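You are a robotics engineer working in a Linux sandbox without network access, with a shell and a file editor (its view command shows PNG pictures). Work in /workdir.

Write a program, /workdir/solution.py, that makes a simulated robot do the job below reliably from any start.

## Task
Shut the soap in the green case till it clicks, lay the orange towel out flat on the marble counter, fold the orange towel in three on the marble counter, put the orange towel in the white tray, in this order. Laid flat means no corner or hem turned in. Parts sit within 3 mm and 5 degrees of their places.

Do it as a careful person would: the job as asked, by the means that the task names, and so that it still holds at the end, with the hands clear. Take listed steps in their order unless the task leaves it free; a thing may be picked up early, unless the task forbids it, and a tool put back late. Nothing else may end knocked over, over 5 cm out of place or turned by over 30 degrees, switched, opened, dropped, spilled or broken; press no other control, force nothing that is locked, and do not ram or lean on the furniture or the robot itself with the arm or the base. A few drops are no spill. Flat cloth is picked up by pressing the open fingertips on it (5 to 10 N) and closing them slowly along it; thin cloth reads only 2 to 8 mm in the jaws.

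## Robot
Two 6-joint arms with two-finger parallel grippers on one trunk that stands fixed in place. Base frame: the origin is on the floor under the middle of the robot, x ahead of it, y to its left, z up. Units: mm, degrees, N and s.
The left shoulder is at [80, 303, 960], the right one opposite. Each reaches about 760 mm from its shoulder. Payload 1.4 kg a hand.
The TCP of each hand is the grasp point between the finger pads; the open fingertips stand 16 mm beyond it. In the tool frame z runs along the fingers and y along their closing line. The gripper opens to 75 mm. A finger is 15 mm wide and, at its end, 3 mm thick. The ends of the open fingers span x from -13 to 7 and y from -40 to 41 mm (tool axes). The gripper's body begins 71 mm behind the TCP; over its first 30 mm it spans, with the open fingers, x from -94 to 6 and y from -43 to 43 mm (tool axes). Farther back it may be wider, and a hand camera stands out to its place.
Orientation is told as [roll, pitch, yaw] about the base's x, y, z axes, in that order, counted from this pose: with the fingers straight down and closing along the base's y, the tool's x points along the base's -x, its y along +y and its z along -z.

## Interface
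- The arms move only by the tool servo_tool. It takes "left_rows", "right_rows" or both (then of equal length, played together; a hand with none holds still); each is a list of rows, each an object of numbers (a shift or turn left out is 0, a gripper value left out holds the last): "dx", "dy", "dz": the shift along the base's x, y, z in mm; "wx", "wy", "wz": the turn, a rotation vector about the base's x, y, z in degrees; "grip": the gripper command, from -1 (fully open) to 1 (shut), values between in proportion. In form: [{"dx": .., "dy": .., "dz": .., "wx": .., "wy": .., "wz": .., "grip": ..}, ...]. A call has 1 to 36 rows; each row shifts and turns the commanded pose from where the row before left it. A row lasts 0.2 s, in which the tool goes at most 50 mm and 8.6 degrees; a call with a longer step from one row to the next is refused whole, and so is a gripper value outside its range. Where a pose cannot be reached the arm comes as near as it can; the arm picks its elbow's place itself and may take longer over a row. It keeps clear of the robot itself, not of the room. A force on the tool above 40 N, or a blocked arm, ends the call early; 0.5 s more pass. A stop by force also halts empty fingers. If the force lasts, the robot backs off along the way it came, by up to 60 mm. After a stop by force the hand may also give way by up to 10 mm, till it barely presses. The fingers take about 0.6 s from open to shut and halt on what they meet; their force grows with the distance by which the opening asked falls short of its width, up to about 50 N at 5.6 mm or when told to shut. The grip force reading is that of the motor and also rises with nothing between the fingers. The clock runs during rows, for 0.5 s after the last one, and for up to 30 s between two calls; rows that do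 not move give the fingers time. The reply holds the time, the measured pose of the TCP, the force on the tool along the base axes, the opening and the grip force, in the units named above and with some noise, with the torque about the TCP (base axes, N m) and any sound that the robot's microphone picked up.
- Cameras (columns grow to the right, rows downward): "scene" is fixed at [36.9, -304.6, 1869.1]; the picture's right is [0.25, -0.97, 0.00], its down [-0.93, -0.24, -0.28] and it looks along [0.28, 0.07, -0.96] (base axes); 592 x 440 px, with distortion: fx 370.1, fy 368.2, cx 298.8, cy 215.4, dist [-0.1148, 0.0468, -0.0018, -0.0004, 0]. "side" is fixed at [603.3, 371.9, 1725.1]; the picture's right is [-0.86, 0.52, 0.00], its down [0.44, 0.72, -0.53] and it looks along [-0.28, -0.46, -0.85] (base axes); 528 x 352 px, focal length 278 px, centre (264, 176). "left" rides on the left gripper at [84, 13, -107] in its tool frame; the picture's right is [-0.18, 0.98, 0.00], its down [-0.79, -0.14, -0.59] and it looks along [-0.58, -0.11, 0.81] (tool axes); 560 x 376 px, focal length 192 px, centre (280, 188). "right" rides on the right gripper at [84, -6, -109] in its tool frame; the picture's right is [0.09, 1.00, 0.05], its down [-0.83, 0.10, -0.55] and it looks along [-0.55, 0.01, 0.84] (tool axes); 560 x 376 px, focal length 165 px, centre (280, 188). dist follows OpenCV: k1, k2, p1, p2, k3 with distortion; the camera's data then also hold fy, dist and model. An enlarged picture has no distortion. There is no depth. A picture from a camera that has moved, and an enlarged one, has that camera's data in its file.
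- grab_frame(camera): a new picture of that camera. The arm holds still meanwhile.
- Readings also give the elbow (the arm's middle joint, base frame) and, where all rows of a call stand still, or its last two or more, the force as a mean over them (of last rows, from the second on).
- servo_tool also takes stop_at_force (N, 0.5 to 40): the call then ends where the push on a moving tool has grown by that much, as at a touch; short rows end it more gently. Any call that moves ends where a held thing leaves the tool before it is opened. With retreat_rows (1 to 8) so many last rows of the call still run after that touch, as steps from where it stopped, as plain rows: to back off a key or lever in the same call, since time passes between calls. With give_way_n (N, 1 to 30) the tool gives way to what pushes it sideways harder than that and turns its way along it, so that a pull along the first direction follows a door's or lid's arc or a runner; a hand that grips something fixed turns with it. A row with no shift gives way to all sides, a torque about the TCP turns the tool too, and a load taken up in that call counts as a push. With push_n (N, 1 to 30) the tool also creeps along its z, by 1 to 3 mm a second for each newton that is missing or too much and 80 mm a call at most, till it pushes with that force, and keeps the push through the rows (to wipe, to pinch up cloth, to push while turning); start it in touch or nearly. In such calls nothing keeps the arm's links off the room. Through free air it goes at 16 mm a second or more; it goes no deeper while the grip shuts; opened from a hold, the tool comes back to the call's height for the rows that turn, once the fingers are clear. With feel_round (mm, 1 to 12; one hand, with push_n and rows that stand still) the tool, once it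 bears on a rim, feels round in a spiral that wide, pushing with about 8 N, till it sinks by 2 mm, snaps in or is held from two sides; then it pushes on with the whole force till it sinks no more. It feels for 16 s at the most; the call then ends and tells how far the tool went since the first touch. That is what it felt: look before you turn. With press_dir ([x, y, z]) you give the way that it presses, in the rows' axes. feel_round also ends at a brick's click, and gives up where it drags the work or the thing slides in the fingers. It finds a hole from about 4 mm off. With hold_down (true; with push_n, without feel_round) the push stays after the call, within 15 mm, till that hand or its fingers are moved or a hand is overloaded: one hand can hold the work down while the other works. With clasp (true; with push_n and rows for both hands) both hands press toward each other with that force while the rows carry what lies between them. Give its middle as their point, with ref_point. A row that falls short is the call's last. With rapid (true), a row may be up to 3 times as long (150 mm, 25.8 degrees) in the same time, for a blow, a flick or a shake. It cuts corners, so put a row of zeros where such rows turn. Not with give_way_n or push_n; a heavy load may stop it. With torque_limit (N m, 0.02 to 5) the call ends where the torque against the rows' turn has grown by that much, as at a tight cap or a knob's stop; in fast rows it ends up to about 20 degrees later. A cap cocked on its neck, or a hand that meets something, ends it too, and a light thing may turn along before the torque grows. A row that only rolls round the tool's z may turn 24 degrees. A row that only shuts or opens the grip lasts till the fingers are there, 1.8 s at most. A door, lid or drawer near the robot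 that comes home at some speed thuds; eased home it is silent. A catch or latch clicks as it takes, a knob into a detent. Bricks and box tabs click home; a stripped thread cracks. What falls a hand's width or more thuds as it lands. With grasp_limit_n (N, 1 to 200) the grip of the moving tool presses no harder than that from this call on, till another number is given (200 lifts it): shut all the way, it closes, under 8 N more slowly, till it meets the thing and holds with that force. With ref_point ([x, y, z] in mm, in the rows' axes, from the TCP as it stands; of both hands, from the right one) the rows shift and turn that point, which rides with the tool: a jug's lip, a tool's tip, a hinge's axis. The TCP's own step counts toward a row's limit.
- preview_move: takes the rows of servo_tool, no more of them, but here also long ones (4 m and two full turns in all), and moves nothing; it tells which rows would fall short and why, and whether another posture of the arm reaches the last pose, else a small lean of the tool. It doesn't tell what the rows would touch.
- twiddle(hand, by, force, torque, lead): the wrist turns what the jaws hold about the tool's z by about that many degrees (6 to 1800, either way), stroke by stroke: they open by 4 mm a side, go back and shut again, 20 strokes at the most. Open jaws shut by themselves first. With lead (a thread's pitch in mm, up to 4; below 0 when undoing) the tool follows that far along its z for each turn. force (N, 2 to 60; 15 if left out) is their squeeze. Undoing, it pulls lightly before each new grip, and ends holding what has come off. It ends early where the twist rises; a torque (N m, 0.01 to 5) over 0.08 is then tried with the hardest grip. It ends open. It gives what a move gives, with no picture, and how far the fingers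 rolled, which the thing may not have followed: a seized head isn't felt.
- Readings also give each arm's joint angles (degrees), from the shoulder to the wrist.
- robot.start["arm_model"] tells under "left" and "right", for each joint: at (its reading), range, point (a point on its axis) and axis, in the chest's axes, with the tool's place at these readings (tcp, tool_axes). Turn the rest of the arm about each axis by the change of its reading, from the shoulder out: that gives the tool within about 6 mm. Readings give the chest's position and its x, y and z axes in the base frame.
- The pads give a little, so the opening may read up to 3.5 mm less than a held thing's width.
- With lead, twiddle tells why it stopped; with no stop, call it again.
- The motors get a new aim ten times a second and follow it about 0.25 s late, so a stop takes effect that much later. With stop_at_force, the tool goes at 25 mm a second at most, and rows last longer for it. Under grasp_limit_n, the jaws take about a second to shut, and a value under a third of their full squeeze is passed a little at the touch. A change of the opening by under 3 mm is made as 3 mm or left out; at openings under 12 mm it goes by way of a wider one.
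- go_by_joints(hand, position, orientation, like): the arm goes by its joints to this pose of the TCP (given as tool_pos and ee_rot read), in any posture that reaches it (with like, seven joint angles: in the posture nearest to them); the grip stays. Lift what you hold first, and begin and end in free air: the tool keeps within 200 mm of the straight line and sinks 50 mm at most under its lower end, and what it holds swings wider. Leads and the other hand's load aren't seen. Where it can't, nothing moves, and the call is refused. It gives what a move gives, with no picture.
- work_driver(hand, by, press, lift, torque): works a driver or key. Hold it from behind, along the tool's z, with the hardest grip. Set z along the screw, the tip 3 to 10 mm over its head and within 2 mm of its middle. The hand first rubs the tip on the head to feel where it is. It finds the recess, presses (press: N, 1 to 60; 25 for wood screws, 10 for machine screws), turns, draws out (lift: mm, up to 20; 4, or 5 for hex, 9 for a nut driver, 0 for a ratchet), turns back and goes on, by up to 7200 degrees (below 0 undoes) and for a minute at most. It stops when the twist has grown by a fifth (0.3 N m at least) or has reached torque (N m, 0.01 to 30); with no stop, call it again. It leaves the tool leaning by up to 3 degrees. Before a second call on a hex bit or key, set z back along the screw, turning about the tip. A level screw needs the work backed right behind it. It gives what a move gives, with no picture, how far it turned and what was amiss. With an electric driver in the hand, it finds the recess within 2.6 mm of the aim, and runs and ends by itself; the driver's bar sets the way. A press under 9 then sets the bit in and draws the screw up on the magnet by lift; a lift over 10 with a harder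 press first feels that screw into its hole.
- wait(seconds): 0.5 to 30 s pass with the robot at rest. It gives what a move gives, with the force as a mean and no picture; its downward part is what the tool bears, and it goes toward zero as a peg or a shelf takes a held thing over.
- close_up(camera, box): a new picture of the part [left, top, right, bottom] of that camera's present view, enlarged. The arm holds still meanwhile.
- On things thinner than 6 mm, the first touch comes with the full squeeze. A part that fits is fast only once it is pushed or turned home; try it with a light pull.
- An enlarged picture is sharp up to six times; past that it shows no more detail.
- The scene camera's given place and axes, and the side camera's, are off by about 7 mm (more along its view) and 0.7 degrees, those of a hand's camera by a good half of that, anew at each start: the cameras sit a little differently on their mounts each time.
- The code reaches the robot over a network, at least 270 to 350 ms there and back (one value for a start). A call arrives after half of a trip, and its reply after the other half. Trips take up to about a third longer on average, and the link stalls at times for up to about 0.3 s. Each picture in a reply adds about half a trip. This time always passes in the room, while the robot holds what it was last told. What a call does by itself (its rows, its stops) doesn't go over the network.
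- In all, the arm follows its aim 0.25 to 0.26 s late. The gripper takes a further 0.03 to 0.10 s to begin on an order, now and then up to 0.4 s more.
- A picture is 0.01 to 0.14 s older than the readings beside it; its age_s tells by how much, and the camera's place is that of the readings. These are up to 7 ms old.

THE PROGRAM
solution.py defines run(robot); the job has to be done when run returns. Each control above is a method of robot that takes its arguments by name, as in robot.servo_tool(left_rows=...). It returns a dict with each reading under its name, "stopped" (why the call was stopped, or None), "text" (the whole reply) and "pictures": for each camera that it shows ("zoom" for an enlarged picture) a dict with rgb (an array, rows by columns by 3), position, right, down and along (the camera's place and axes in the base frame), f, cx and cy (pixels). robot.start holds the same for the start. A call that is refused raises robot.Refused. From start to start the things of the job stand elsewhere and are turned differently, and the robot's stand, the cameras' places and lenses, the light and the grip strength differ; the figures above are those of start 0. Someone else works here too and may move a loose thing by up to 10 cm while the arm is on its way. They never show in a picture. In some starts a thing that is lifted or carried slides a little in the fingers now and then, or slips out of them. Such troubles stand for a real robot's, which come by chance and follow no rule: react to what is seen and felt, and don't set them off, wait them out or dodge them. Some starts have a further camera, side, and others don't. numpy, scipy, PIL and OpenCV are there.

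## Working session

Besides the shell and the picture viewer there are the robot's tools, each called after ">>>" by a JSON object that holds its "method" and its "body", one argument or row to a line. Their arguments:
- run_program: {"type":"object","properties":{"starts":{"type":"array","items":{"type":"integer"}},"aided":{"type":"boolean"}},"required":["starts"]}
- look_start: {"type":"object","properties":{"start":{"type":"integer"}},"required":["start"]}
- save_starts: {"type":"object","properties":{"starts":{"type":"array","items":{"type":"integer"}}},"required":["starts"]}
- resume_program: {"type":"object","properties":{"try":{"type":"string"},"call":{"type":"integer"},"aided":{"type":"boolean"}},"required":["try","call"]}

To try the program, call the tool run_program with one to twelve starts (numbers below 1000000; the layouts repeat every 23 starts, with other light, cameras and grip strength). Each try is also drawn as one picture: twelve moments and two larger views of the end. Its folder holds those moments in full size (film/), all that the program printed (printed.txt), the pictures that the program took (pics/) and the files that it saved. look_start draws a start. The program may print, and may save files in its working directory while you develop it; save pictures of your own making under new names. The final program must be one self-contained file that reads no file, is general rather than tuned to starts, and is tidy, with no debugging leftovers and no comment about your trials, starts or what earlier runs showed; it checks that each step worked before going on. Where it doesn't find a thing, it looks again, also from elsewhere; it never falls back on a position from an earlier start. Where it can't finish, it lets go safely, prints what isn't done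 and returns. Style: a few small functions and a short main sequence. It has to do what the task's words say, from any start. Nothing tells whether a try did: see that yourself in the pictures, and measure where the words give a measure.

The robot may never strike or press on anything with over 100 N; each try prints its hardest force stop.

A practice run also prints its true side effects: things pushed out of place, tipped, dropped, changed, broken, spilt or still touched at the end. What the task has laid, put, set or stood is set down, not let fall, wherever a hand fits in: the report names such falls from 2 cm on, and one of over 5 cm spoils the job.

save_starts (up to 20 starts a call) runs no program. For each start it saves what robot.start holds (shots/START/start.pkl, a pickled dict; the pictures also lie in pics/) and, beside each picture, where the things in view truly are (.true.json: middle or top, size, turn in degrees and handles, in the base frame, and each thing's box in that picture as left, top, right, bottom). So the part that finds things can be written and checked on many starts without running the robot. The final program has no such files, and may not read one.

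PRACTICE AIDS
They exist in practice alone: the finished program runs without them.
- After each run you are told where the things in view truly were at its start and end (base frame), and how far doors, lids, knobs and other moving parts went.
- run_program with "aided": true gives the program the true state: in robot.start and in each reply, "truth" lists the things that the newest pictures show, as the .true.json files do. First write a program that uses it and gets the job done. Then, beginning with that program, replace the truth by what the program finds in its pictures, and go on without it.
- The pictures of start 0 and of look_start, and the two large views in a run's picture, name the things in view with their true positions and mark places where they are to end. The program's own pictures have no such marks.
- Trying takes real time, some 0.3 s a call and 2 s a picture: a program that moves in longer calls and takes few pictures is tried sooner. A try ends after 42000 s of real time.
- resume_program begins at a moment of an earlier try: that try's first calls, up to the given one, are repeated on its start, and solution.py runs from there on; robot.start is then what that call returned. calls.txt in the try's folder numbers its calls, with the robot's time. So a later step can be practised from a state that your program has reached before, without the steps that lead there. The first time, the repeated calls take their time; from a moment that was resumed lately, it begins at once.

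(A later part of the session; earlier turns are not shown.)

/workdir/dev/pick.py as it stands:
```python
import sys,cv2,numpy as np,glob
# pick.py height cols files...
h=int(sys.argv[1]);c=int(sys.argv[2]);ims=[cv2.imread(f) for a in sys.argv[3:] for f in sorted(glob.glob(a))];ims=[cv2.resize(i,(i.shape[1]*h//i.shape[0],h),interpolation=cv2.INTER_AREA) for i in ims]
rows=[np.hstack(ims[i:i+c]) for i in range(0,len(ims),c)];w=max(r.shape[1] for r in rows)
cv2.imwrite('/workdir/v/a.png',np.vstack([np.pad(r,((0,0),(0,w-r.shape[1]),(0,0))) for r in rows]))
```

>>> {"method": "run_program", "body": {
  "starts": [146,148,149,150,151,152,153,154],
  "aided": true
}}

```text
start 146: the program ran to its end; ended at 1823 s after 1436 calls; force stops 2, the hardest at 54 N; side effects: none; picture: runs/094_start146/film.png
truly, at the start (base frame, mm): green soap case middle [470.0, 203.0, 771.0], turned 16.0 degrees; small soap cake middle [368.0, 134.0, 773.0], turned -70.0 degrees; soap case lid middle [556.0, 167.0, 772.0], turned 14.0 degrees; orange towel middle [509.0, -360.0, 775.0], its own corners [[462.0, -275.0, 759.0], [588.0, -353.0, 759.0], [668.0, -367.0, 764.0], [392.0, -440.0, 760.0]], 33% lying open; marble counter top [472.0, 219.0, 756.0], turned -83.0 degrees; white tray top [465.0, 385.0, 760.0], turned 8.0 degrees; white tray middle [465.0, 385.0, 769.0], turned 8.0 degrees; soap board middle [467.0, 200.0, 759.0], turned 12.0 degrees; blue face flannel middle [599.0, 626.0, 762.0], its own corners [[579.0, 534.0, 759.0], [580.0, 536.0, 765.0], [547.0, 700.0, 765.0], [544.0, 699.0, 759.0]], 56% lying open; tablet counting tray middle [659.0, -135.0, 761.0], turned -60.0 degrees
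truly, at the end (base frame, mm): green soap case middle [473.0, 194.0, 771.0], turned 16.0 degrees; small soap cake middle [473.0, 198.0, 778.0], turned -164.0 degrees; soap case lid middle [473.0, 194.0, 784.0], turned 16.0 degrees; orange towel middle [474.0, 371.0, 770.0], its own corners [[609.0, 335.0, 770.0], [583.0, 435.0, 783.0], [365.0, 420.0, 786.0], [366.0, 317.0, 769.0]], 36% lying open; marble counter top [472.0, 219.0, 756.0], turned -83.0 degrees; white tray top [465.0, 385.0, 760.0], turned 8.0 degrees
truly, parts that move: top hearing drawer slides from 0 (shut) to 380 (open) mm: 0 at the start, 0 to 0 on the way, 0 at the end; crusher lever turns from 0 (shut) to 80 (open) degrees: 80 at the start, 80 to 80 on the way, 80 at the end; sunday lid turns from 0 (shut) to 115 (open) degrees: -0 at the start, -0 to -0 on the way, -0 at the end; monday lid turns from 0 (shut) to 115 (open) degrees: -0 at the start, -0 to -0 on the way, -0 at the end; tuesday lid turns from 0 (shut) to 115 (open) degrees: -0 at the start, -0 to -0 on the way, -0 at the end; wednesday lid turns from 0 (shut) to 115 (open) degrees: -0 at the start, -0 to -0 on the way, -0 at the end; thursday lid turns from 0 (shut) to 115 (open) degrees: -0 at the start, -0 to -0 on the way, -0 at the end; friday lid turns from 0 (shut) to 115 (open) degrees: -0 at the start, -0 to -0 on the way, -0 at the end
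[0.35, 0.49, 0.92, 0.93, 0.79, 0.94, 0.95, 1.02, 0.84, 1.0, 1.02, 0.79, 0.7, 0.44, 0.38, 0.38] click 203s done 1818s

start 148: the program ran to its end; ended at 1321 s after 729 calls; force stops 0; side effects: none; picture: runs/094_start148/film.png
truly, at the start (base frame, mm): green soap case middle [406.0, 197.0, 774.0], turned 24.0 degrees; small soap cake middle [332.0, 161.0, 776.0], turned 130.0 degrees; soap case lid middle [509.0, 228.0, 775.0], turned -162.0 degrees; orange towel middle [453.0, -318.0, 778.0], its own corners [[421.0, -225.0, 762.0], [531.0, -323.0, 761.0], [609.0, -347.0, 766.0], [332.0, -390.0, 763.0]], 34% lying open; marble counter top [411.0, 254.0, 759.0], turned -83.0 degrees; white tray top [407.0, 429.0, 763.0], turned 7.0 degrees; white tray middle [407.0, 429.0, 771.0], turned 7.0 degrees; tablet counting tray middle [588.0, -95.0, 764.0], turned -136.0 degrees; soap board middle [425.0, 222.0, 762.0], turned 4.0 degrees; blue face flannel middle [538.0, 660.0, 764.0], its own corners [[518.0, 569.0, 762.0], [519.0, 570.0, 768.0], [486.0, 735.0, 768.0], [483.0, 734.0, 762.0]], 56% lying open; comb middle [593.0, 476.0, 761.0], turned -85.0 degrees; medicine cup middle [617.0, -223.0, 779.0], turned 50.0 degrees
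truly, at the end (base frame, mm): green soap case middle [408.0, 182.0, 774.0], turned 24.0 degrees; small soap cake middle [409.0, 183.0, 780.0], turned 24.0 degrees; soap case lid middle [408.0, 182.0, 787.0], turned -156.0 degrees; orange towel middle [403.0, 413.0, 773.0], its own corners [[278.0, 472.0, 781.0], [299.0, 357.0, 771.0], [536.0, 363.0, 769.0], [519.0, 466.0, 791.0]], 35% lying open; marble counter top [411.0, 254.0, 759.0], turned -83.0 degrees; white tray top [407.0, 429.0, 763.0], turned 7.0 degrees; white tray middle [407.0, 429.0, 771.0], turned 7.0 degrees; grey face flannel middle [492.0, -527.0, 764.0], its own corners [[599.0, -554.0, 762.0], [598.0, -553.0, 768.0], [403.0, -585.0, 768.0], [403.0, -589.0, 762.0]], 55% lying open
truly, parts that move: top hearing drawer slides from 0 (shut) to 380 (open) mm: 25.2 at the start, 25.2 to 25.2 on the way, 25.2 at the end; crusher lever turns from 0 (shut) to 80 (open) degrees: 80 at the start, 80 to 80 on the way, 80 at the end; sunday lid turns from 0 (shut) to 115 (open) degrees: -0 at the start, -0 to -0 on the way, -0 at the end; monday lid turns from 0 (shut) to 115 (open) degrees: -0 at the start, -0 to -0 on the way, -0 at the end; tuesday lid turns from 0 (shut) to 115 (open) degrees: -0 at the start, -0 to -0 on the way, -0 at the end; wednesday lid turns from 0 (shut) to 115 (open) degrees: -0 at the start, -0 to -0 on the way, -0 at the end; top tablet drawer slides from 0 (shut) to 380 (open) mm: 34.1 at the start, 34.1 to 34.1 on the way, 34.1 at the end; water thermometer power button slides from 0 (shut) to 3 (open) mm: -0 at the start, -0 to -0 on the way, -0 at the end
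[0.34, 0.59, 0.89, 0.98, 1.02, 1.03, 0.99, 1.02, 0.92, 0.96, 0.97, 0.95, 0.93, 0.94, 0.84, 1.0, 1.02, 1.03, 0.61, 0.57, 0.91, 1.02, 1.04, 1.0, 0.75, 0.68, 0.42, 0.35, 0.35] click 206s done 1316s

start 149: the program ran to its end; ended at 801 s after 415 calls; force stops 0; side effects: none; picture: runs/094_start149/film.png
truly, at the start (base frame, mm): green soap case middle [370.0, 134.0, 784.0], turned -100.0 degrees; small soap cake middle [291.0, 73.0, 786.0], turned -21.0 degrees; soap case lid middle [484.0, 92.0, 785.0], turned 112.0 degrees; orange towel middle [355.0, -433.0, 788.0], its own corners [[333.0, -338.0, 772.0], [433.0, -447.0, 771.0], [507.0, -483.0, 777.0], [218.0, -488.0, 774.0]], 35% lying open; marble counter top [395.0, 137.0, 769.0], turned -93.0 degrees; white tray top [432.0, 288.0, 773.0], turned -1.0 degrees; white tray middle [432.0, 288.0, 782.0], turned -1.0 degrees; tablet counting tray middle [520.0, -236.0, 774.0], turned -122.0 degrees; medicine cup middle [518.0, -399.0, 789.0], turned -3.0 degrees; medicine cup middle [588.0, -402.0, 789.0], turned -3.0 degrees; blue face flannel middle [586.0, 519.0, 775.0], its own corners [[552.0, 431.0, 772.0], [553.0, 433.0, 778.0], [547.0, 600.0, 778.0], [543.0, 600.0, 772.0]], 56% lying open; wednesday lid middle [644.0, -244.0, 792.0], turned to -0.0 degrees (shut 0.0, open 115.0); thursday lid middle [643.0, -272.0, 792.0], turned to -0.0 degrees (shut 0.0, open 115.0); tuesday lid middle [645.0, -216.0, 792.0], turned to -0.0 degrees (shut 0.0, open 115.0); friday lid middle [641.0, -300.0, 792.0], turned to -0.0 degrees (shut 0.0, open 115.0); monday lid middle [646.0, -188.0, 792.0], turned to -0.0 degrees (shut 0.0, open 115.0)
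truly, at the end (base frame, mm): green soap case middle [370.0, 86.0, 784.0], turned -101.0 degrees; small soap cake middle [367.0, 86.0, 791.0], turned -99.0 degrees; soap case lid middle [370.0, 86.0, 797.0], turned 79.0 degrees; orange towel middle [444.0, 283.0, 783.0], its own corners [[570.0, 223.0, 783.0], [559.0, 340.0, 801.0], [334.0, 351.0, 802.0], [326.0, 241.0, 782.0]], 35% lying open; marble counter top [395.0, 137.0, 769.0], turned -93.0 degrees; white tray top [432.0, 288.0, 773.0], turned -1.0 degrees; grey face flannel middle [351.0, -646.0, 775.0], its own corners [[452.0, -690.0, 772.0], [451.0, -688.0, 778.0], [253.0, -689.0, 778.0], [253.0, -693.0, 772.0]], 55% lying open
truly, parts that move: wednesday lid turns from 0 (shut) to 115 (open) degrees: -0 at the start, -0 to -0 on the way, -0 at the end; thursday lid turns from 0 (shut) to 115 (open) degrees: -0 at the start, -0 to -0 on the way, -0 at the end; tuesday lid turns from 0 (shut) to 115 (open) degrees: -0 at the start, -0 to -0 on the way, -0 at the end; friday lid turns from 0 (shut) to 115 (open) degrees: -0 at the start, -0 to -0 on the way, -0 at the end; monday lid turns from 0 (shut) to 115 (open) degrees: -0 at the start, -0 to -0 on the way, -0 at the end; top hearing drawer slides from 0 (shut) to 380 (open) mm: 0 at the start, 0 to 0 on the way, 0 at the end; crusher lever turns from 0 (shut) to 80 (open) degrees: 80 at the start, 80 to 80 on the way, 80 at the end; sunday lid turns from 0 (shut) to 115 (open) degrees: -0 at the start, -0 to -0 on the way, -0 at the end
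[0.37, 0.52, 0.64, 0.64, 0.97, 1.03, 1.05, 0.75, 0.67, 0.41, 0.34, 0.39, 0.34, 0.38] click 239s done 796s

start 150: the program ran to its end; ended at 764 s after 410 calls; force stops 0; side effects: none; picture: runs/094_start150/film.png
truly, at the start (base frame, mm): green soap case middle [498.0, 165.0, 774.0], turned 22.0 degrees; small soap cake middle [404.0, 101.0, 776.0], turned 138.0 degrees; soap case lid middle [584.0, 182.0, 775.0], turned -10.0 degrees; orange towel middle [536.0, -387.0, 777.0], its own corners [[513.0, -293.0, 762.0], [616.0, -400.0, 761.0], [688.0, -434.0, 766.0], [409.0, -447.0, 763.0]], 33% lying open; marble counter top [498.0, 184.0, 759.0], turned -84.0 degrees; white tray top [499.0, 364.0, 763.0], turned 7.0 degrees; white tray middle [499.0, 364.0, 771.0], turned 7.0 degrees; soap board middle [507.0, 176.0, 762.0], turned 11.0 degrees; blue face flannel middle [631.0, 588.0, 764.0], its own corners [[610.0, 497.0, 762.0], [611.0, 499.0, 768.0], [581.0, 663.0, 768.0], [577.0, 662.0, 762.0]], 56% lying open; tablet counting tray middle [681.0, -170.0, 764.0], turned -84.0 degrees
truly, at the end (base frame, mm): green soap case middle [503.0, 155.0, 774.0], turned 22.0 degrees; small soap cake middle [500.0, 158.0, 780.0], turned 20.0 degrees; soap case lid middle [503.0, 155.0, 787.0], turned -158.0 degrees; orange towel middle [507.0, 353.0, 774.0], its own corners [[628.0, 312.0, 773.0], [624.0, 416.0, 792.0], [387.0, 394.0, 788.0], [414.0, 288.0, 773.0]], 33% lying open; marble counter top [498.0, 184.0, 759.0], turned -84.0 degrees; white tray top [499.0, 364.0, 763.0], turned 7.0 degrees
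truly, parts that move: top hearing drawer slides from 0 (shut) to 380 (open) mm: 0 at the start, 0 to 0 on the way, 0 at the end; crusher lever turns from 0 (shut) to 80 (open) degrees: 80 at the start, 80 to 80 on the way, 80 at the end; sunday lid turns from 0 (shut) to 115 (open) degrees: -0 at the start, -0 to -0 on the way, -0 at the end; monday lid turns from 0 (shut) to 115 (open) degrees: -0 at the start, -0 to -0 on the way, -0 at the end; tuesday lid turns from 0 (shut) to 115 (open) degrees: -0 at the start, -0 to -0 on the way, -0 at the end; wednesday lid turns from 0 (shut) to 115 (open) degrees: -0 at the start, -0 to -0 on the way, -0 at the end; thursday lid turns from 0 (shut) to 115 (open) degrees: -0 at the start, -0 to -0 on the way, -0 at the end; top tablet drawer slides from 0 (shut) to 380 (open) mm: 0 at the start, 0 to 0 on the way, 0 at the end
[0.34, 0.49, 0.6, 0.9, 0.97, 1.03, 1.04, 1.05, 0.8, 0.73, 0.43, 0.4, 0.35] click 210s done 759s

start 151: the program ran to its end; ended at 626 s after 343 calls; force stops 0; side effects: none; picture: runs/094_start151/film.png
truly, at the start (base frame, mm): green soap case middle [438.0, 169.0, 778.0], turned -7.0 degrees; small soap cake middle [360.0, 150.0, 780.0], turned -96.0 degrees; soap case lid middle [538.0, 152.0, 779.0], turned 173.0 degrees; orange towel middle [497.0, -384.0, 782.0], its own corners [[462.0, -295.0, 766.0], [575.0, -389.0, 766.0], [658.0, -395.0, 771.0], [374.0, -450.0, 767.0]], 33% lying open; marble counter top [468.0, 190.0, 763.0], turned -86.0 degrees; white tray top [470.0, 351.0, 767.0], turned 0.0 degrees; white tray middle [470.0, 351.0, 775.0], turned 0.0 degrees; tablet counting tray middle [627.0, -175.0, 768.0], turned -117.0 degrees; soap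 board middle [462.0, 164.0, 766.0], turned -5.0 degrees; blue face flannel middle [617.0, 589.0, 768.0], its own corners [[592.0, 499.0, 766.0], [593.0, 500.0, 772.0], [569.0, 666.0, 772.0], [566.0, 665.0, 766.0]], 56% lying open; rechargeable battery middle [355.0, -86.0, 562.0], turned 156.0 degrees; rechargeable battery middle [343.0, -40.0, 562.0], turned -137.0 degrees; tablet crusher middle [639.0, 45.0, 796.0], turned -19.0 degrees
truly, at the end (base frame, mm): green soap case middle [439.0, 183.0, 778.0], turned -7.0 degrees; small soap cake middle [437.0, 184.0, 784.0], turned -8.0 degrees; soap case lid middle [439.0, 183.0, 791.0], turned 173.0 degrees; orange towel middle [460.0, 347.0, 777.0], its own corners [[587.0, 295.0, 776.0], [582.0, 404.0, 788.0], [340.0, 411.0, 791.0], [347.0, 293.0, 778.0]], 36% lying open; marble counter top [468.0, 190.0, 763.0], turned -86.0 degrees; white tray top [470.0, 351.0, 767.0], turned 0.0 degrees
truly, parts that move: top hearing drawer slides from 0 (shut) to 380 (open) mm: 61.2 at the start, 61.2 to 61.2 on the way, 61.2 at the end; crusher lever turns from 0 (shut) to 80 (open) degrees: 80 at the start, 80 to 80 on the way, 80 at the end; sunday lid turns from 0 (shut) to 115 (open) degrees: -0 at the start, -0 to -0 on the way, -0 at the end; top tablet drawer slides from 0 (shut) to 380 (open) mm: 30.1 at the start, 30.1 to 30.1 on the way, 30.1 at the end; water thermometer power button slides from 0 (shut) to 3 (open) mm: -0 at the start, -0 to -0 on the way, -0 at the end; main top cupboard door turns from 0 (shut) to 100 (open) degrees: 0 at the start, 0 to 0 on the way, 0 at the end; monday lid turns from 0 (shut) to 115 (open) degrees: -0 at the start, -0 to -0 on the way, -0 at the end; tuesday lid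 turns from 0 (shut) to 115 (open) degrees: -0 at the start, -0 to -0 on the way, -0 at the end
[0.35, 0.53, 0.91, 1.0, 1.01, 1.02, 0.76, 0.7, 0.41, 0.38, 0.37] click 254s done 622s

start 152: the program ran to its end; ended at 852 s after 515 calls; force stops 0; side effects: none; picture: runs/094_start152/film.png
truly, at the start (base frame, mm): green soap case middle [553.0, 225.0, 778.0], turned 11.0 degrees; small soap cake middle [437.0, 197.0, 780.0], turned 102.0 degrees; soap case lid middle [660.0, 169.0, 777.0], turned -76.0 degrees; orange towel middle [609.0, -367.0, 782.0], its own corners [[590.0, -272.0, 766.0], [685.0, -385.0, 766.0], [756.0, -419.0, 779.0], [467.0, -409.0, 767.0]], 34% lying open; marble counter top [544.0, 224.0, 763.0], turned -85.0 degrees; white tray top [536.0, 403.0, 767.0], turned 5.0 degrees; white tray middle [536.0, 403.0, 776.0], turned 5.0 degrees; soap board middle [551.0, 216.0, 766.0], turned 0.0 degrees
truly, at the end (base frame, mm): green soap case middle [552.0, 217.0, 778.0], turned 14.0 degrees; small soap cake middle [551.0, 218.0, 785.0], turned 14.0 degrees; soap case lid middle [552.0, 217.0, 791.0], turned -166.0 degrees; orange towel middle [510.0, 385.0, 779.0], its own corners [[630.0, 333.0, 778.0], [639.0, 436.0, 788.0], [408.0, 443.0, 791.0], [403.0, 332.0, 776.0]], 33% lying open; marble counter top [544.0, 224.0, 763.0], turned -85.0 degrees; white tray top [536.0, 403.0, 767.0], turned 5.0 degrees
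truly, parts that move: top hearing drawer slides from 0 (shut) to 380 (open) mm: 73.1 at the start, 73.1 to 73.1 on the way, 73.1 at the end; crusher lever turns from 0 (shut) to 80 (open) degrees: 80 at the start, 80 to 80 on the way, 80 at the end; saturday lid turns from 0 (shut) to 115 (open) degrees: -0 at the start, -0 to -0 on the way, -0 at the end; friday lid turns from 0 (shut) to 115 (open) degrees: -0 at the start, -0 to -0 on the way, -0 at the end; thursday lid turns from 0 (shut) to 115 (open) degrees: -0 at the start, -0 to -0 on the way, -0 at the end; top tablet drawer slides from 0 (shut) to 380 (open) mm: 0 at the start, 0 to 0 on the way, 0 at the end; water thermometer power button slides from 0 (shut) to 3 (open) mm: -0 at the start, -0 to -0 on the way, -0 at the end; main top cupboard door turns from 0 (shut) to 100 (open) degrees: 15.4 at the start, 15.4 to 15.4 on the way, 15.4 at the end
[0.37, 0.39, 0.4, 0.38, 0.62, 0.91, 1.02, 1.04, 1.05, 0.75, 0.73, 0.71, 0.43, 0.39, 0.35] click 324s done 848s

start 153: the program ran to its end; ended at 2298 s after 1179 calls; force stops 0; side effects: none; picture: runs/094_start153/film.png
truly, at the start (base frame, mm): green soap case middle [620.0, 199.0, 785.0], turned -23.0 degrees; small soap cake middle [512.0, 232.0, 787.0], turned 156.0 degrees; soap case lid middle [751.0, 249.0, 785.0], turned -174.0 degrees; orange towel middle [674.0, -331.0, 789.0], its own corners [[627.0, -244.0, 773.0], [753.0, -325.0, 773.0], [837.0, -318.0, 778.0], [570.0, -409.0, 775.0]], 33% lying open; marble counter top [628.0, 247.0, 770.0], turned -88.0 degrees; white tray top [642.0, 426.0, 774.0], turned 4.0 degrees; white tray middle [642.0, 426.0, 783.0], turned 4.0 degrees
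truly, at the end (base frame, mm): green soap case middle [557.0, 252.0, 785.0], turned -97.0 degrees; small soap cake middle [557.0, 252.0, 792.0], turned -99.0 degrees; soap case lid middle [557.0, 252.0, 798.0], turned -97.0 degrees; orange towel middle [648.0, 429.0, 784.0], its own corners [[741.0, 519.0, 777.0], [778.0, 400.0, 795.0], [541.0, 366.0, 783.0], [521.0, 471.0, 800.0]], 36% lying open; marble counter top [628.0, 247.0, 770.0], turned -88.0 degrees; white tray top [642.0, 426.0, 774.0], turned 4.0 degrees
truly, parts that move: top hearing drawer slides from 0 (shut) to 380 (open) mm: 0 at the start, 0 to 0 on the way, 0 at the end; crusher lever turns from 0 (shut) to 80 (open) degrees: 80 at the start, 80 to 80 on the way, 80 at the end; sunday lid turns from 0 (shut) to 115 (open) degrees: -0 at the start, -0 to -0 on the way, -0 at the end; monday lid turns from 0 (shut) to 115 (open) degrees: -0 at the start, -0 to -0 on the way, -0 at the end; tuesday lid turns from 0 (shut) to 115 (open) degrees: -0 at the start, -0 to -0 on the way, -0 at the end; wednesday lid turns from 0 (shut) to 115 (open) degrees: -0 at the start, -0 to -0 on the way, -0 at the end; thursday lid turns from 0 (shut) to 115 (open) degrees: -0 at the start, -0 to -0 on the way, -0 at the end; friday lid turns from 0 (shut) to 115 (open) degrees: -0 at the start, -0 to -0 on the way, -0 at the end
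[0.34, 0.37, 0.61, 0.45, 0.44, 0.61, 0.6, 0.86, 0.82, 0.89, 0.93, 0.95, 0.94, 1.05, 1.07, 1.07, 0.58, 0.58, 0.49, 0.38, 0.64, 0.42, 0.48, 0.66, 1.05, 1.04, 0.77, 0.72, 0.44, 0.43, 0.37, 0.36, 0.38, 0.38] click 672s done 2293s

start 154: the program ran to its end; ended at 663 s after 353 calls; force stops 0; side effects: none; picture: runs/094_start154/film.png
truly, at the start (base frame, mm): green soap case middle [364.0, 154.0, 783.0], turned -8.0 degrees; small soap cake middle [296.0, 140.0, 785.0], turned -1.0 degrees; soap case lid middle [513.0, 139.0, 782.0], turned -161.0 degrees; orange towel middle [414.0, -433.0, 786.0], its own corners [[382.0, -343.0, 771.0], [493.0, -439.0, 771.0], [562.0, -457.0, 796.0], [292.0, -495.0, 771.0]], 32% lying open; marble counter top [385.0, 164.0, 768.0], turned -87.0 degrees; white tray top [396.0, 340.0, 772.0], turned 4.0 degrees; white tray middle [396.0, 340.0, 780.0], turned 4.0 degrees; tablet middle [526.0, -155.0, 774.0], turned 3.0 degrees; tablet counting tray middle [548.0, -199.0, 773.0], turned -87.0 degrees; tablet middle [566.0, -153.0, 774.0], turned 3.0 degrees; medicine cup middle [555.0, -359.0, 788.0], turned 3.0 degrees; blue face flannel middle [540.0, 561.0, 773.0], its own corners [[514.0, 471.0, 771.0], [515.0, 472.0, 776.0], [494.0, 639.0, 776.0], [491.0, 638.0, 771.0]], 56% lying open; soap board middle [385.0, 154.0, 771.0], turned 3.0 degrees; medicine cup middle [625.0, -356.0, 788.0], turned 3.0 degrees; comb middle [597.0, 376.0, 770.0], turned -81.0 degrees; thursday lid middle [668.0, -222.0, 791.0], turned to -0.0 degrees (shut 0.0, open 115.0)
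truly, at the end (base frame, mm): green soap case middle [367.0, 169.0, 783.0], turned -8.0 degrees; small soap cake middle [369.0, 167.0, 789.0], turned 172.0 degrees; soap case lid middle [367.0, 169.0, 796.0], turned -8.0 degrees; orange towel middle [387.0, 326.0, 781.0], its own corners [[521.0, 277.0, 780.0], [494.0, 386.0, 797.0], [274.0, 372.0, 793.0], [279.0, 267.0, 785.0]], 36% lying open; marble counter top [385.0, 164.0, 768.0], turned -87.0 degrees; white tray top [396.0, 340.0, 772.0], turned 4.0 degrees; grey face flannel middle [411.0, -620.0, 773.0], its own corners [[516.0, -654.0, 771.0], [515.0, -653.0, 776.0], [318.0, -672.0, 776.0], [318.0, -676.0, 771.0]], 55% lying open; white tray middle [396.0, 340.0, 780.0], turned 4.0 degrees
truly, parts that move: thursday lid turns from 0 (shut) to 115 (open) degrees: -0 at the start, -0 to -0 on the way, -0 at the end; top hearing drawer slides from 0 (shut) to 380 (open) mm: 0 at the start, 0 to 0 on the way, 0 at the end; crusher lever turns from 0 (shut) to 80 (open) degrees: 80 at the start, 80 to 80 on the way, 80 at the end; sunday lid turns from 0 (shut) to 115 (open) degrees: -0 at the start, -0 to -0 on the way, -0 at the end; monday lid turns from 0 (shut) to 115 (open) degrees: -0 at the start, -0 to -0 on the way, -0 at the end; tuesday lid turns from 0 (shut) to 115 (open) degrees: -0 at the start, -0 to -0 on the way, -0 at the end; friday lid turns from 0 (shut) to 115 (open) degrees: -0 at the start, -0 to -0 on the way, -0 at the end; wednesday lid turns from 0 (shut) to 115 (open) degrees: -0 at the start, -0 to -0 on the way, -0 at the end
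[0.33, 0.5, 0.59, 0.85, 0.97, 0.99, 0.76, 0.68, 0.43, 0.36, 0.36] click 205s done 657s
```

```bash
cd /workdir; grep -c "  |" runs/094_start146/log.txt; grep -n "LOOK\|smooth\|stopped\|slid" runs/094_start146/log.txt | cut -c1-150 | head -40; for s in 148 153; do grep -v "^  |" runs/094_start$s/log.txt | grep -B4 -A4 -m1 "LOOK.* 0.\(61\|58\) 2" | cut -c1-190; done
```

```text
1031
29:LOOK d21 210s 0.35 217x157 g31 r0.36 0.33 [[98, -266, -5], [215, -358, -5], [293, -381, 0], [10, -422, -4]]
32:LOOK d22 263s 0.49 138x339 g44 r0.05 0.47 [[58, -118, -5], [150, -232, -5], [49, -288, -5], [91, 99, -2]]
42:LOOK d23 327s 0.92 225x382 g12 r0.06 0.87 [[157, 96, -5], [215, -293, 0], [-18, -273, -24], [-11, 99, -15]]
43:  smooth 44.0
49:slid [ 1.9 -5.  12. ]
51:LOOK d24 353s 0.93 223x392 g7 r0.04 0.89 [[213, 91, -5], [214, -296, 0], [-24, -258, -25], [46, 125, -5]]
52:  smooth 20.0
915:stopped: stopped in row 1 (right hand): the force on the tool passed its limit at 52 []
916:slid [0. 0. 0.]
917:stopped:  ['right hand out of reach, approached as far as the arm can: row 1 (row 1: joint 4 at its end (1 is at the shoulder); short by 31.0 mm a
918:stopped:  ['right hand out of reach, approached as far as the arm can: row 1 (row 1: joint 4 at its end (1 is at the shoulder); short by 31.0 mm a
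920:LOOK d25 1268s 0.79 204x377 g53 r0.05 0.79 [[219, -10, -5], [76, -376, 0], [-31, -250, -133], [70, 86, -5]]
931:LOOK d26 1333s 0.94 228x385 g8 r0.03 0.9 [[209, 85, -5], [236, -288, 0], [-7, -262, -5], [54, 129, -5]]
942:LOOK d27 1391s 0.95 228x384 g9 r0.04 0.9 [[198, 91, -5], [214, -303, 0], [-14, -297, -32], [-7, 81, -50]]
943:  smooth 34.0
948:slid [-1.  -5.8  8.8]
950:LOOK d28 1417s 1.02 243x389 g8 r0.04 0.98 [[241, 83, -5], [212, -307, 0], [-19, -290, -33], [2, 101, -4]]
951:  smooth 22.0
1083:stopped: stopped in row 1 (right hand): the force on the tool passed its limit at 54 []
1084:slid [0. 0. 0.]
1085:stopped:  ['right hand out of reach, approached as far as the arm can: row 1 (row 1: joint 4 at its end (1 is at the shoulder); short by 31.0 mm 
1086:stopped:  ['right hand out of reach, approached as far as the arm can: row 1 (row 1: joint 4 at its end (1 is at the shoulder); short by 31.0 mm 
1088:LOOK d29 1573s 0.84 217x378 g43 r0.14 0.85 [[251, 18, -5], [104, -336, 0], [-20, -266, -60], [19, 107, -3]]
1097:LOOK d30 1632s 1.00 245x381 g6 r0.06 0.96 [[234, 101, -3], [242, -277, -2], [10, -292, -5], [-3, 102, -4]]
1098:  smooth 9.0
1101:slid [-5.9  1.5 14.4]
1103:LOOK d31 1656s 1.02 247x385 g5 r0.04 0.97 [[235, 106, -5], [246, -280, -2], [9, -290, -5], [-4, 102, -4]]
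1106:LOOK d32 1684s 0.79 240x307 g25 r0.42 0.76 [[131, 71, -5], [246, -280, -2], [5, -287, -5], [-10, -118, 13]]
1109:LOOK d33 1716s 0.70 251x259 g3 r0.26 0.67 [[242, -138, 8], [246, -280, -2], [5, -287, -5], [3, -130, 0]]
1113:LOOK d34 1743s 0.44 237x178 g34 r0.23 0.43 [[239, -135, 12], [125, -240, -2], [-10, -47, 21], [4, -135, 0]]
1116:LOOK d35 1772s 0.38 254x138 g5 r0.14 0.36 [[242, -138, 5], [234, -41, 12], [0, -38, 23], [4, -135, 0]]
1122:LOOK d36 1818s 0.38 259x137 g7 r0.18 0.36 [[313, 322, 4], [299, 425, 17], [81, 434, 20], [70, 332, 3]]
```

```bash
cd /workdir; sed -n '53,66p;400,402p;908,915p;952,960p' runs/094_start146/log.txt | cut -c1-130 | tr '\n' ' '; for s in 148 153; do echo; grep -v "^  |" runs/094_start$s/log.txt | grep -n "LOOK" | cut -c1-50 | sed -n '16,20p'; done
```

```text
  pinch right at [ 190. -230.] yaw 8 lean 10 err [0.5 0.  4.3] 3.7 c1 71   | [2.9, 0.2, 8.7] 20   | [-10.6, -0.4, 7.9] 19   | [-11.3, -0.7, 7.0] 12   | [-7.2, 0.3, 7.8] 7   | [-5.9, 1.0, 10.7] 6   | [-8.3, 1.4, 9.4] 6   | [6.0, 2.4, 10.9] 7   | [-4.6, 2.1, 11.7] 7   | [-5.3, 2.1, 11.8] 7   | [-3.8, 2.1, 13.4] 7   | [5.1, 3.4, 13.1] 7   | [-5.5, 2.1, 13.8] 8   | [-6.2, 2.0, 14.7] 9   | [-6.3, 2.8, 15.3] 9   | [-1.1, 1.3, 20.5] 124   | [0.6, 2.0, 16.6] 124   | [-6.3, 1.2, 19.3] 125   | [-6.9, 1.0, 19.3] 120   | [-1.7, 0.4, 16.3] 120   | [8.3, 0.8, 19.5] 120   | [-4.1, 0.9, 16.5] 120   | [8.7, 2.0, 19.3] 120   | [-3.5, 1.8, 16.6] 120   | [2.5, 0.5, 18.1] 120 stopped: stopped in row 1 (right hand): the force on the tool passed its limit at 52 []   pinch right at [ 188. -240.] yaw 7 lean 10 err [ 0.2 -0.   4.1] 5.7 c1 73   | [-0.8, -0.4, 8.8] 22   | [-15.5, -0.6, 7.6] 21   | [-17.9, -1.7, 7.5] 16   | [-0.1, 0.3, 4.4] 10   | [-6.3, 0.1, 7.1] 8   | [-1.1, 0.3, 9.4] 8   | [-9.3, -0.7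, 10.1] 9   | [-6.8, -0.3, 10.9] 10   | [2.7, 1.6, 12.9] 9 
98:LOOK d37 800s 1.00 246x376 g7 r0.17 0.97 [[244,
103:LOOK d38 825s 1.02 248x383 g7 r0.28 0.99 [[244
108:LOOK d39 849s 1.03 249x385 g8 r0.30 0.99 [[249
111:LOOK d40 894s 0.61 187x317 g66 r0.16 0.61 [[77
117:LOOK d41 967s 0.57 157x365 g38 r0.15 0.56 [[96

127:LOOK d86 1416s 1.07 253x393 g10 r0.05 1.0 [[25
130:LOOK d87 1465s 0.58 155x360 g28 r0.26 0.54 [[8
134:LOOK d88 1503s 0.58 156x361 g25 r0.24 0.55 [[8
139:LOOK d89 1574s 0.49 123x370 g20 r0.51 0.47 [[2
142:LOOK d90 1625s 0.38 111x372 g23 r0.25 0.37 [[7
```

```bash
cd /workdir; python dev/pick.py 300 4 runs/094_start148/d{27,29,37,39}.png runs/094_start153/d{84,86,96}.png runs/094_start146/d28.png; grep -A1 "LOOK d2[5-9]\|LOOK d3[789]" runs/094_start148/log.txt | cut -c1-140 | grep -v "^--"; grep "LOOK d8[456]" runs/094_start153/log.txt; grep -h room runs/094_start1{46,48,53}/log.txt
```

```text
LOOK d25 350s 0.98 238x388 g9 r0.16 0.96 [[253, 124, -3], [227, -266, 3], [0, -258, -38], [11, 133, -4]]
  smooth 26.0
LOOK d26 375s 1.02 246x390 g4 r0.15 0.99 [[253, 124, -3], [251, -267, 4], [5, -268, -7], [8, 127, -5]]
  smooth 10.0
LOOK d27 398s 1.03 247x388 g3 r0.15 0.99 [[254, 125, -3], [253, -262, 3], [5, -268, -7], [8, 127, -5]]
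  pair [380.   0.]
LOOK d28 456s 0.99 245x377 g4 r0.13 0.96 [[251, 106, -2], [261, -267, 5], [19, -287, -3], [14, 108, -3]]
  smooth 9.0
LOOK d29 480s 1.02 250x381 g7 r0.31 0.99 [[256, 112, -3], [264, -274, 4], [21, -282, -3], [13, 105, -3]]
  pair [382.   0.]
LOOK d37 800s 1.00 246x376 g7 r0.17 0.97 [[244, 99, -3], [237, -295, 1], [-1, -276, -24], [3, 92, -7]]
  smooth 13.0
LOOK d38 825s 1.02 248x383 g7 r0.28 0.99 [[244, 99, -3], [254, -293, 0], [12, -293, -4], [3, 92, -7]]
  smooth 7.0
LOOK d39 849s 1.03 249x385 g8 r0.30 0.99 [[249, 100, -3], [254, -293, 0], [12, -293, -4], [7, 97, -5]]
  pinch right at [ 209. -279.] yaw 112 lean 0 err [1.  0.6 2.5] 5.8 c1 48 w 4.2
LOOK d84 1365s 1.05 247x396 g4 r0.06 0.99 [[232, 129, 8], [222, -267, 9], [-7, -253, 9], [-5, 137, 5]]
LOOK d85 1390s 1.07 252x394 g12 r0.05 0.99 [[233, 132, 8], [249, -261, 8], [11, -261, 9], [-8, 128, 4]]
LOOK d86 1416s 1.07 253x393 g10 r0.05 1.0 [[251, 125, 8], [249, -261, 8], [11, -261, 9], [7, 134, 8]]
room 157.0 -73.0 232.0 robot [-329.    58.9 -765. ]
room 147.0 -83.0 232.0 robot [-254.3   56.8 -765. ]
room 149.0 -81.0 258.0 robot [-466.8   26.4 -765. ]
```

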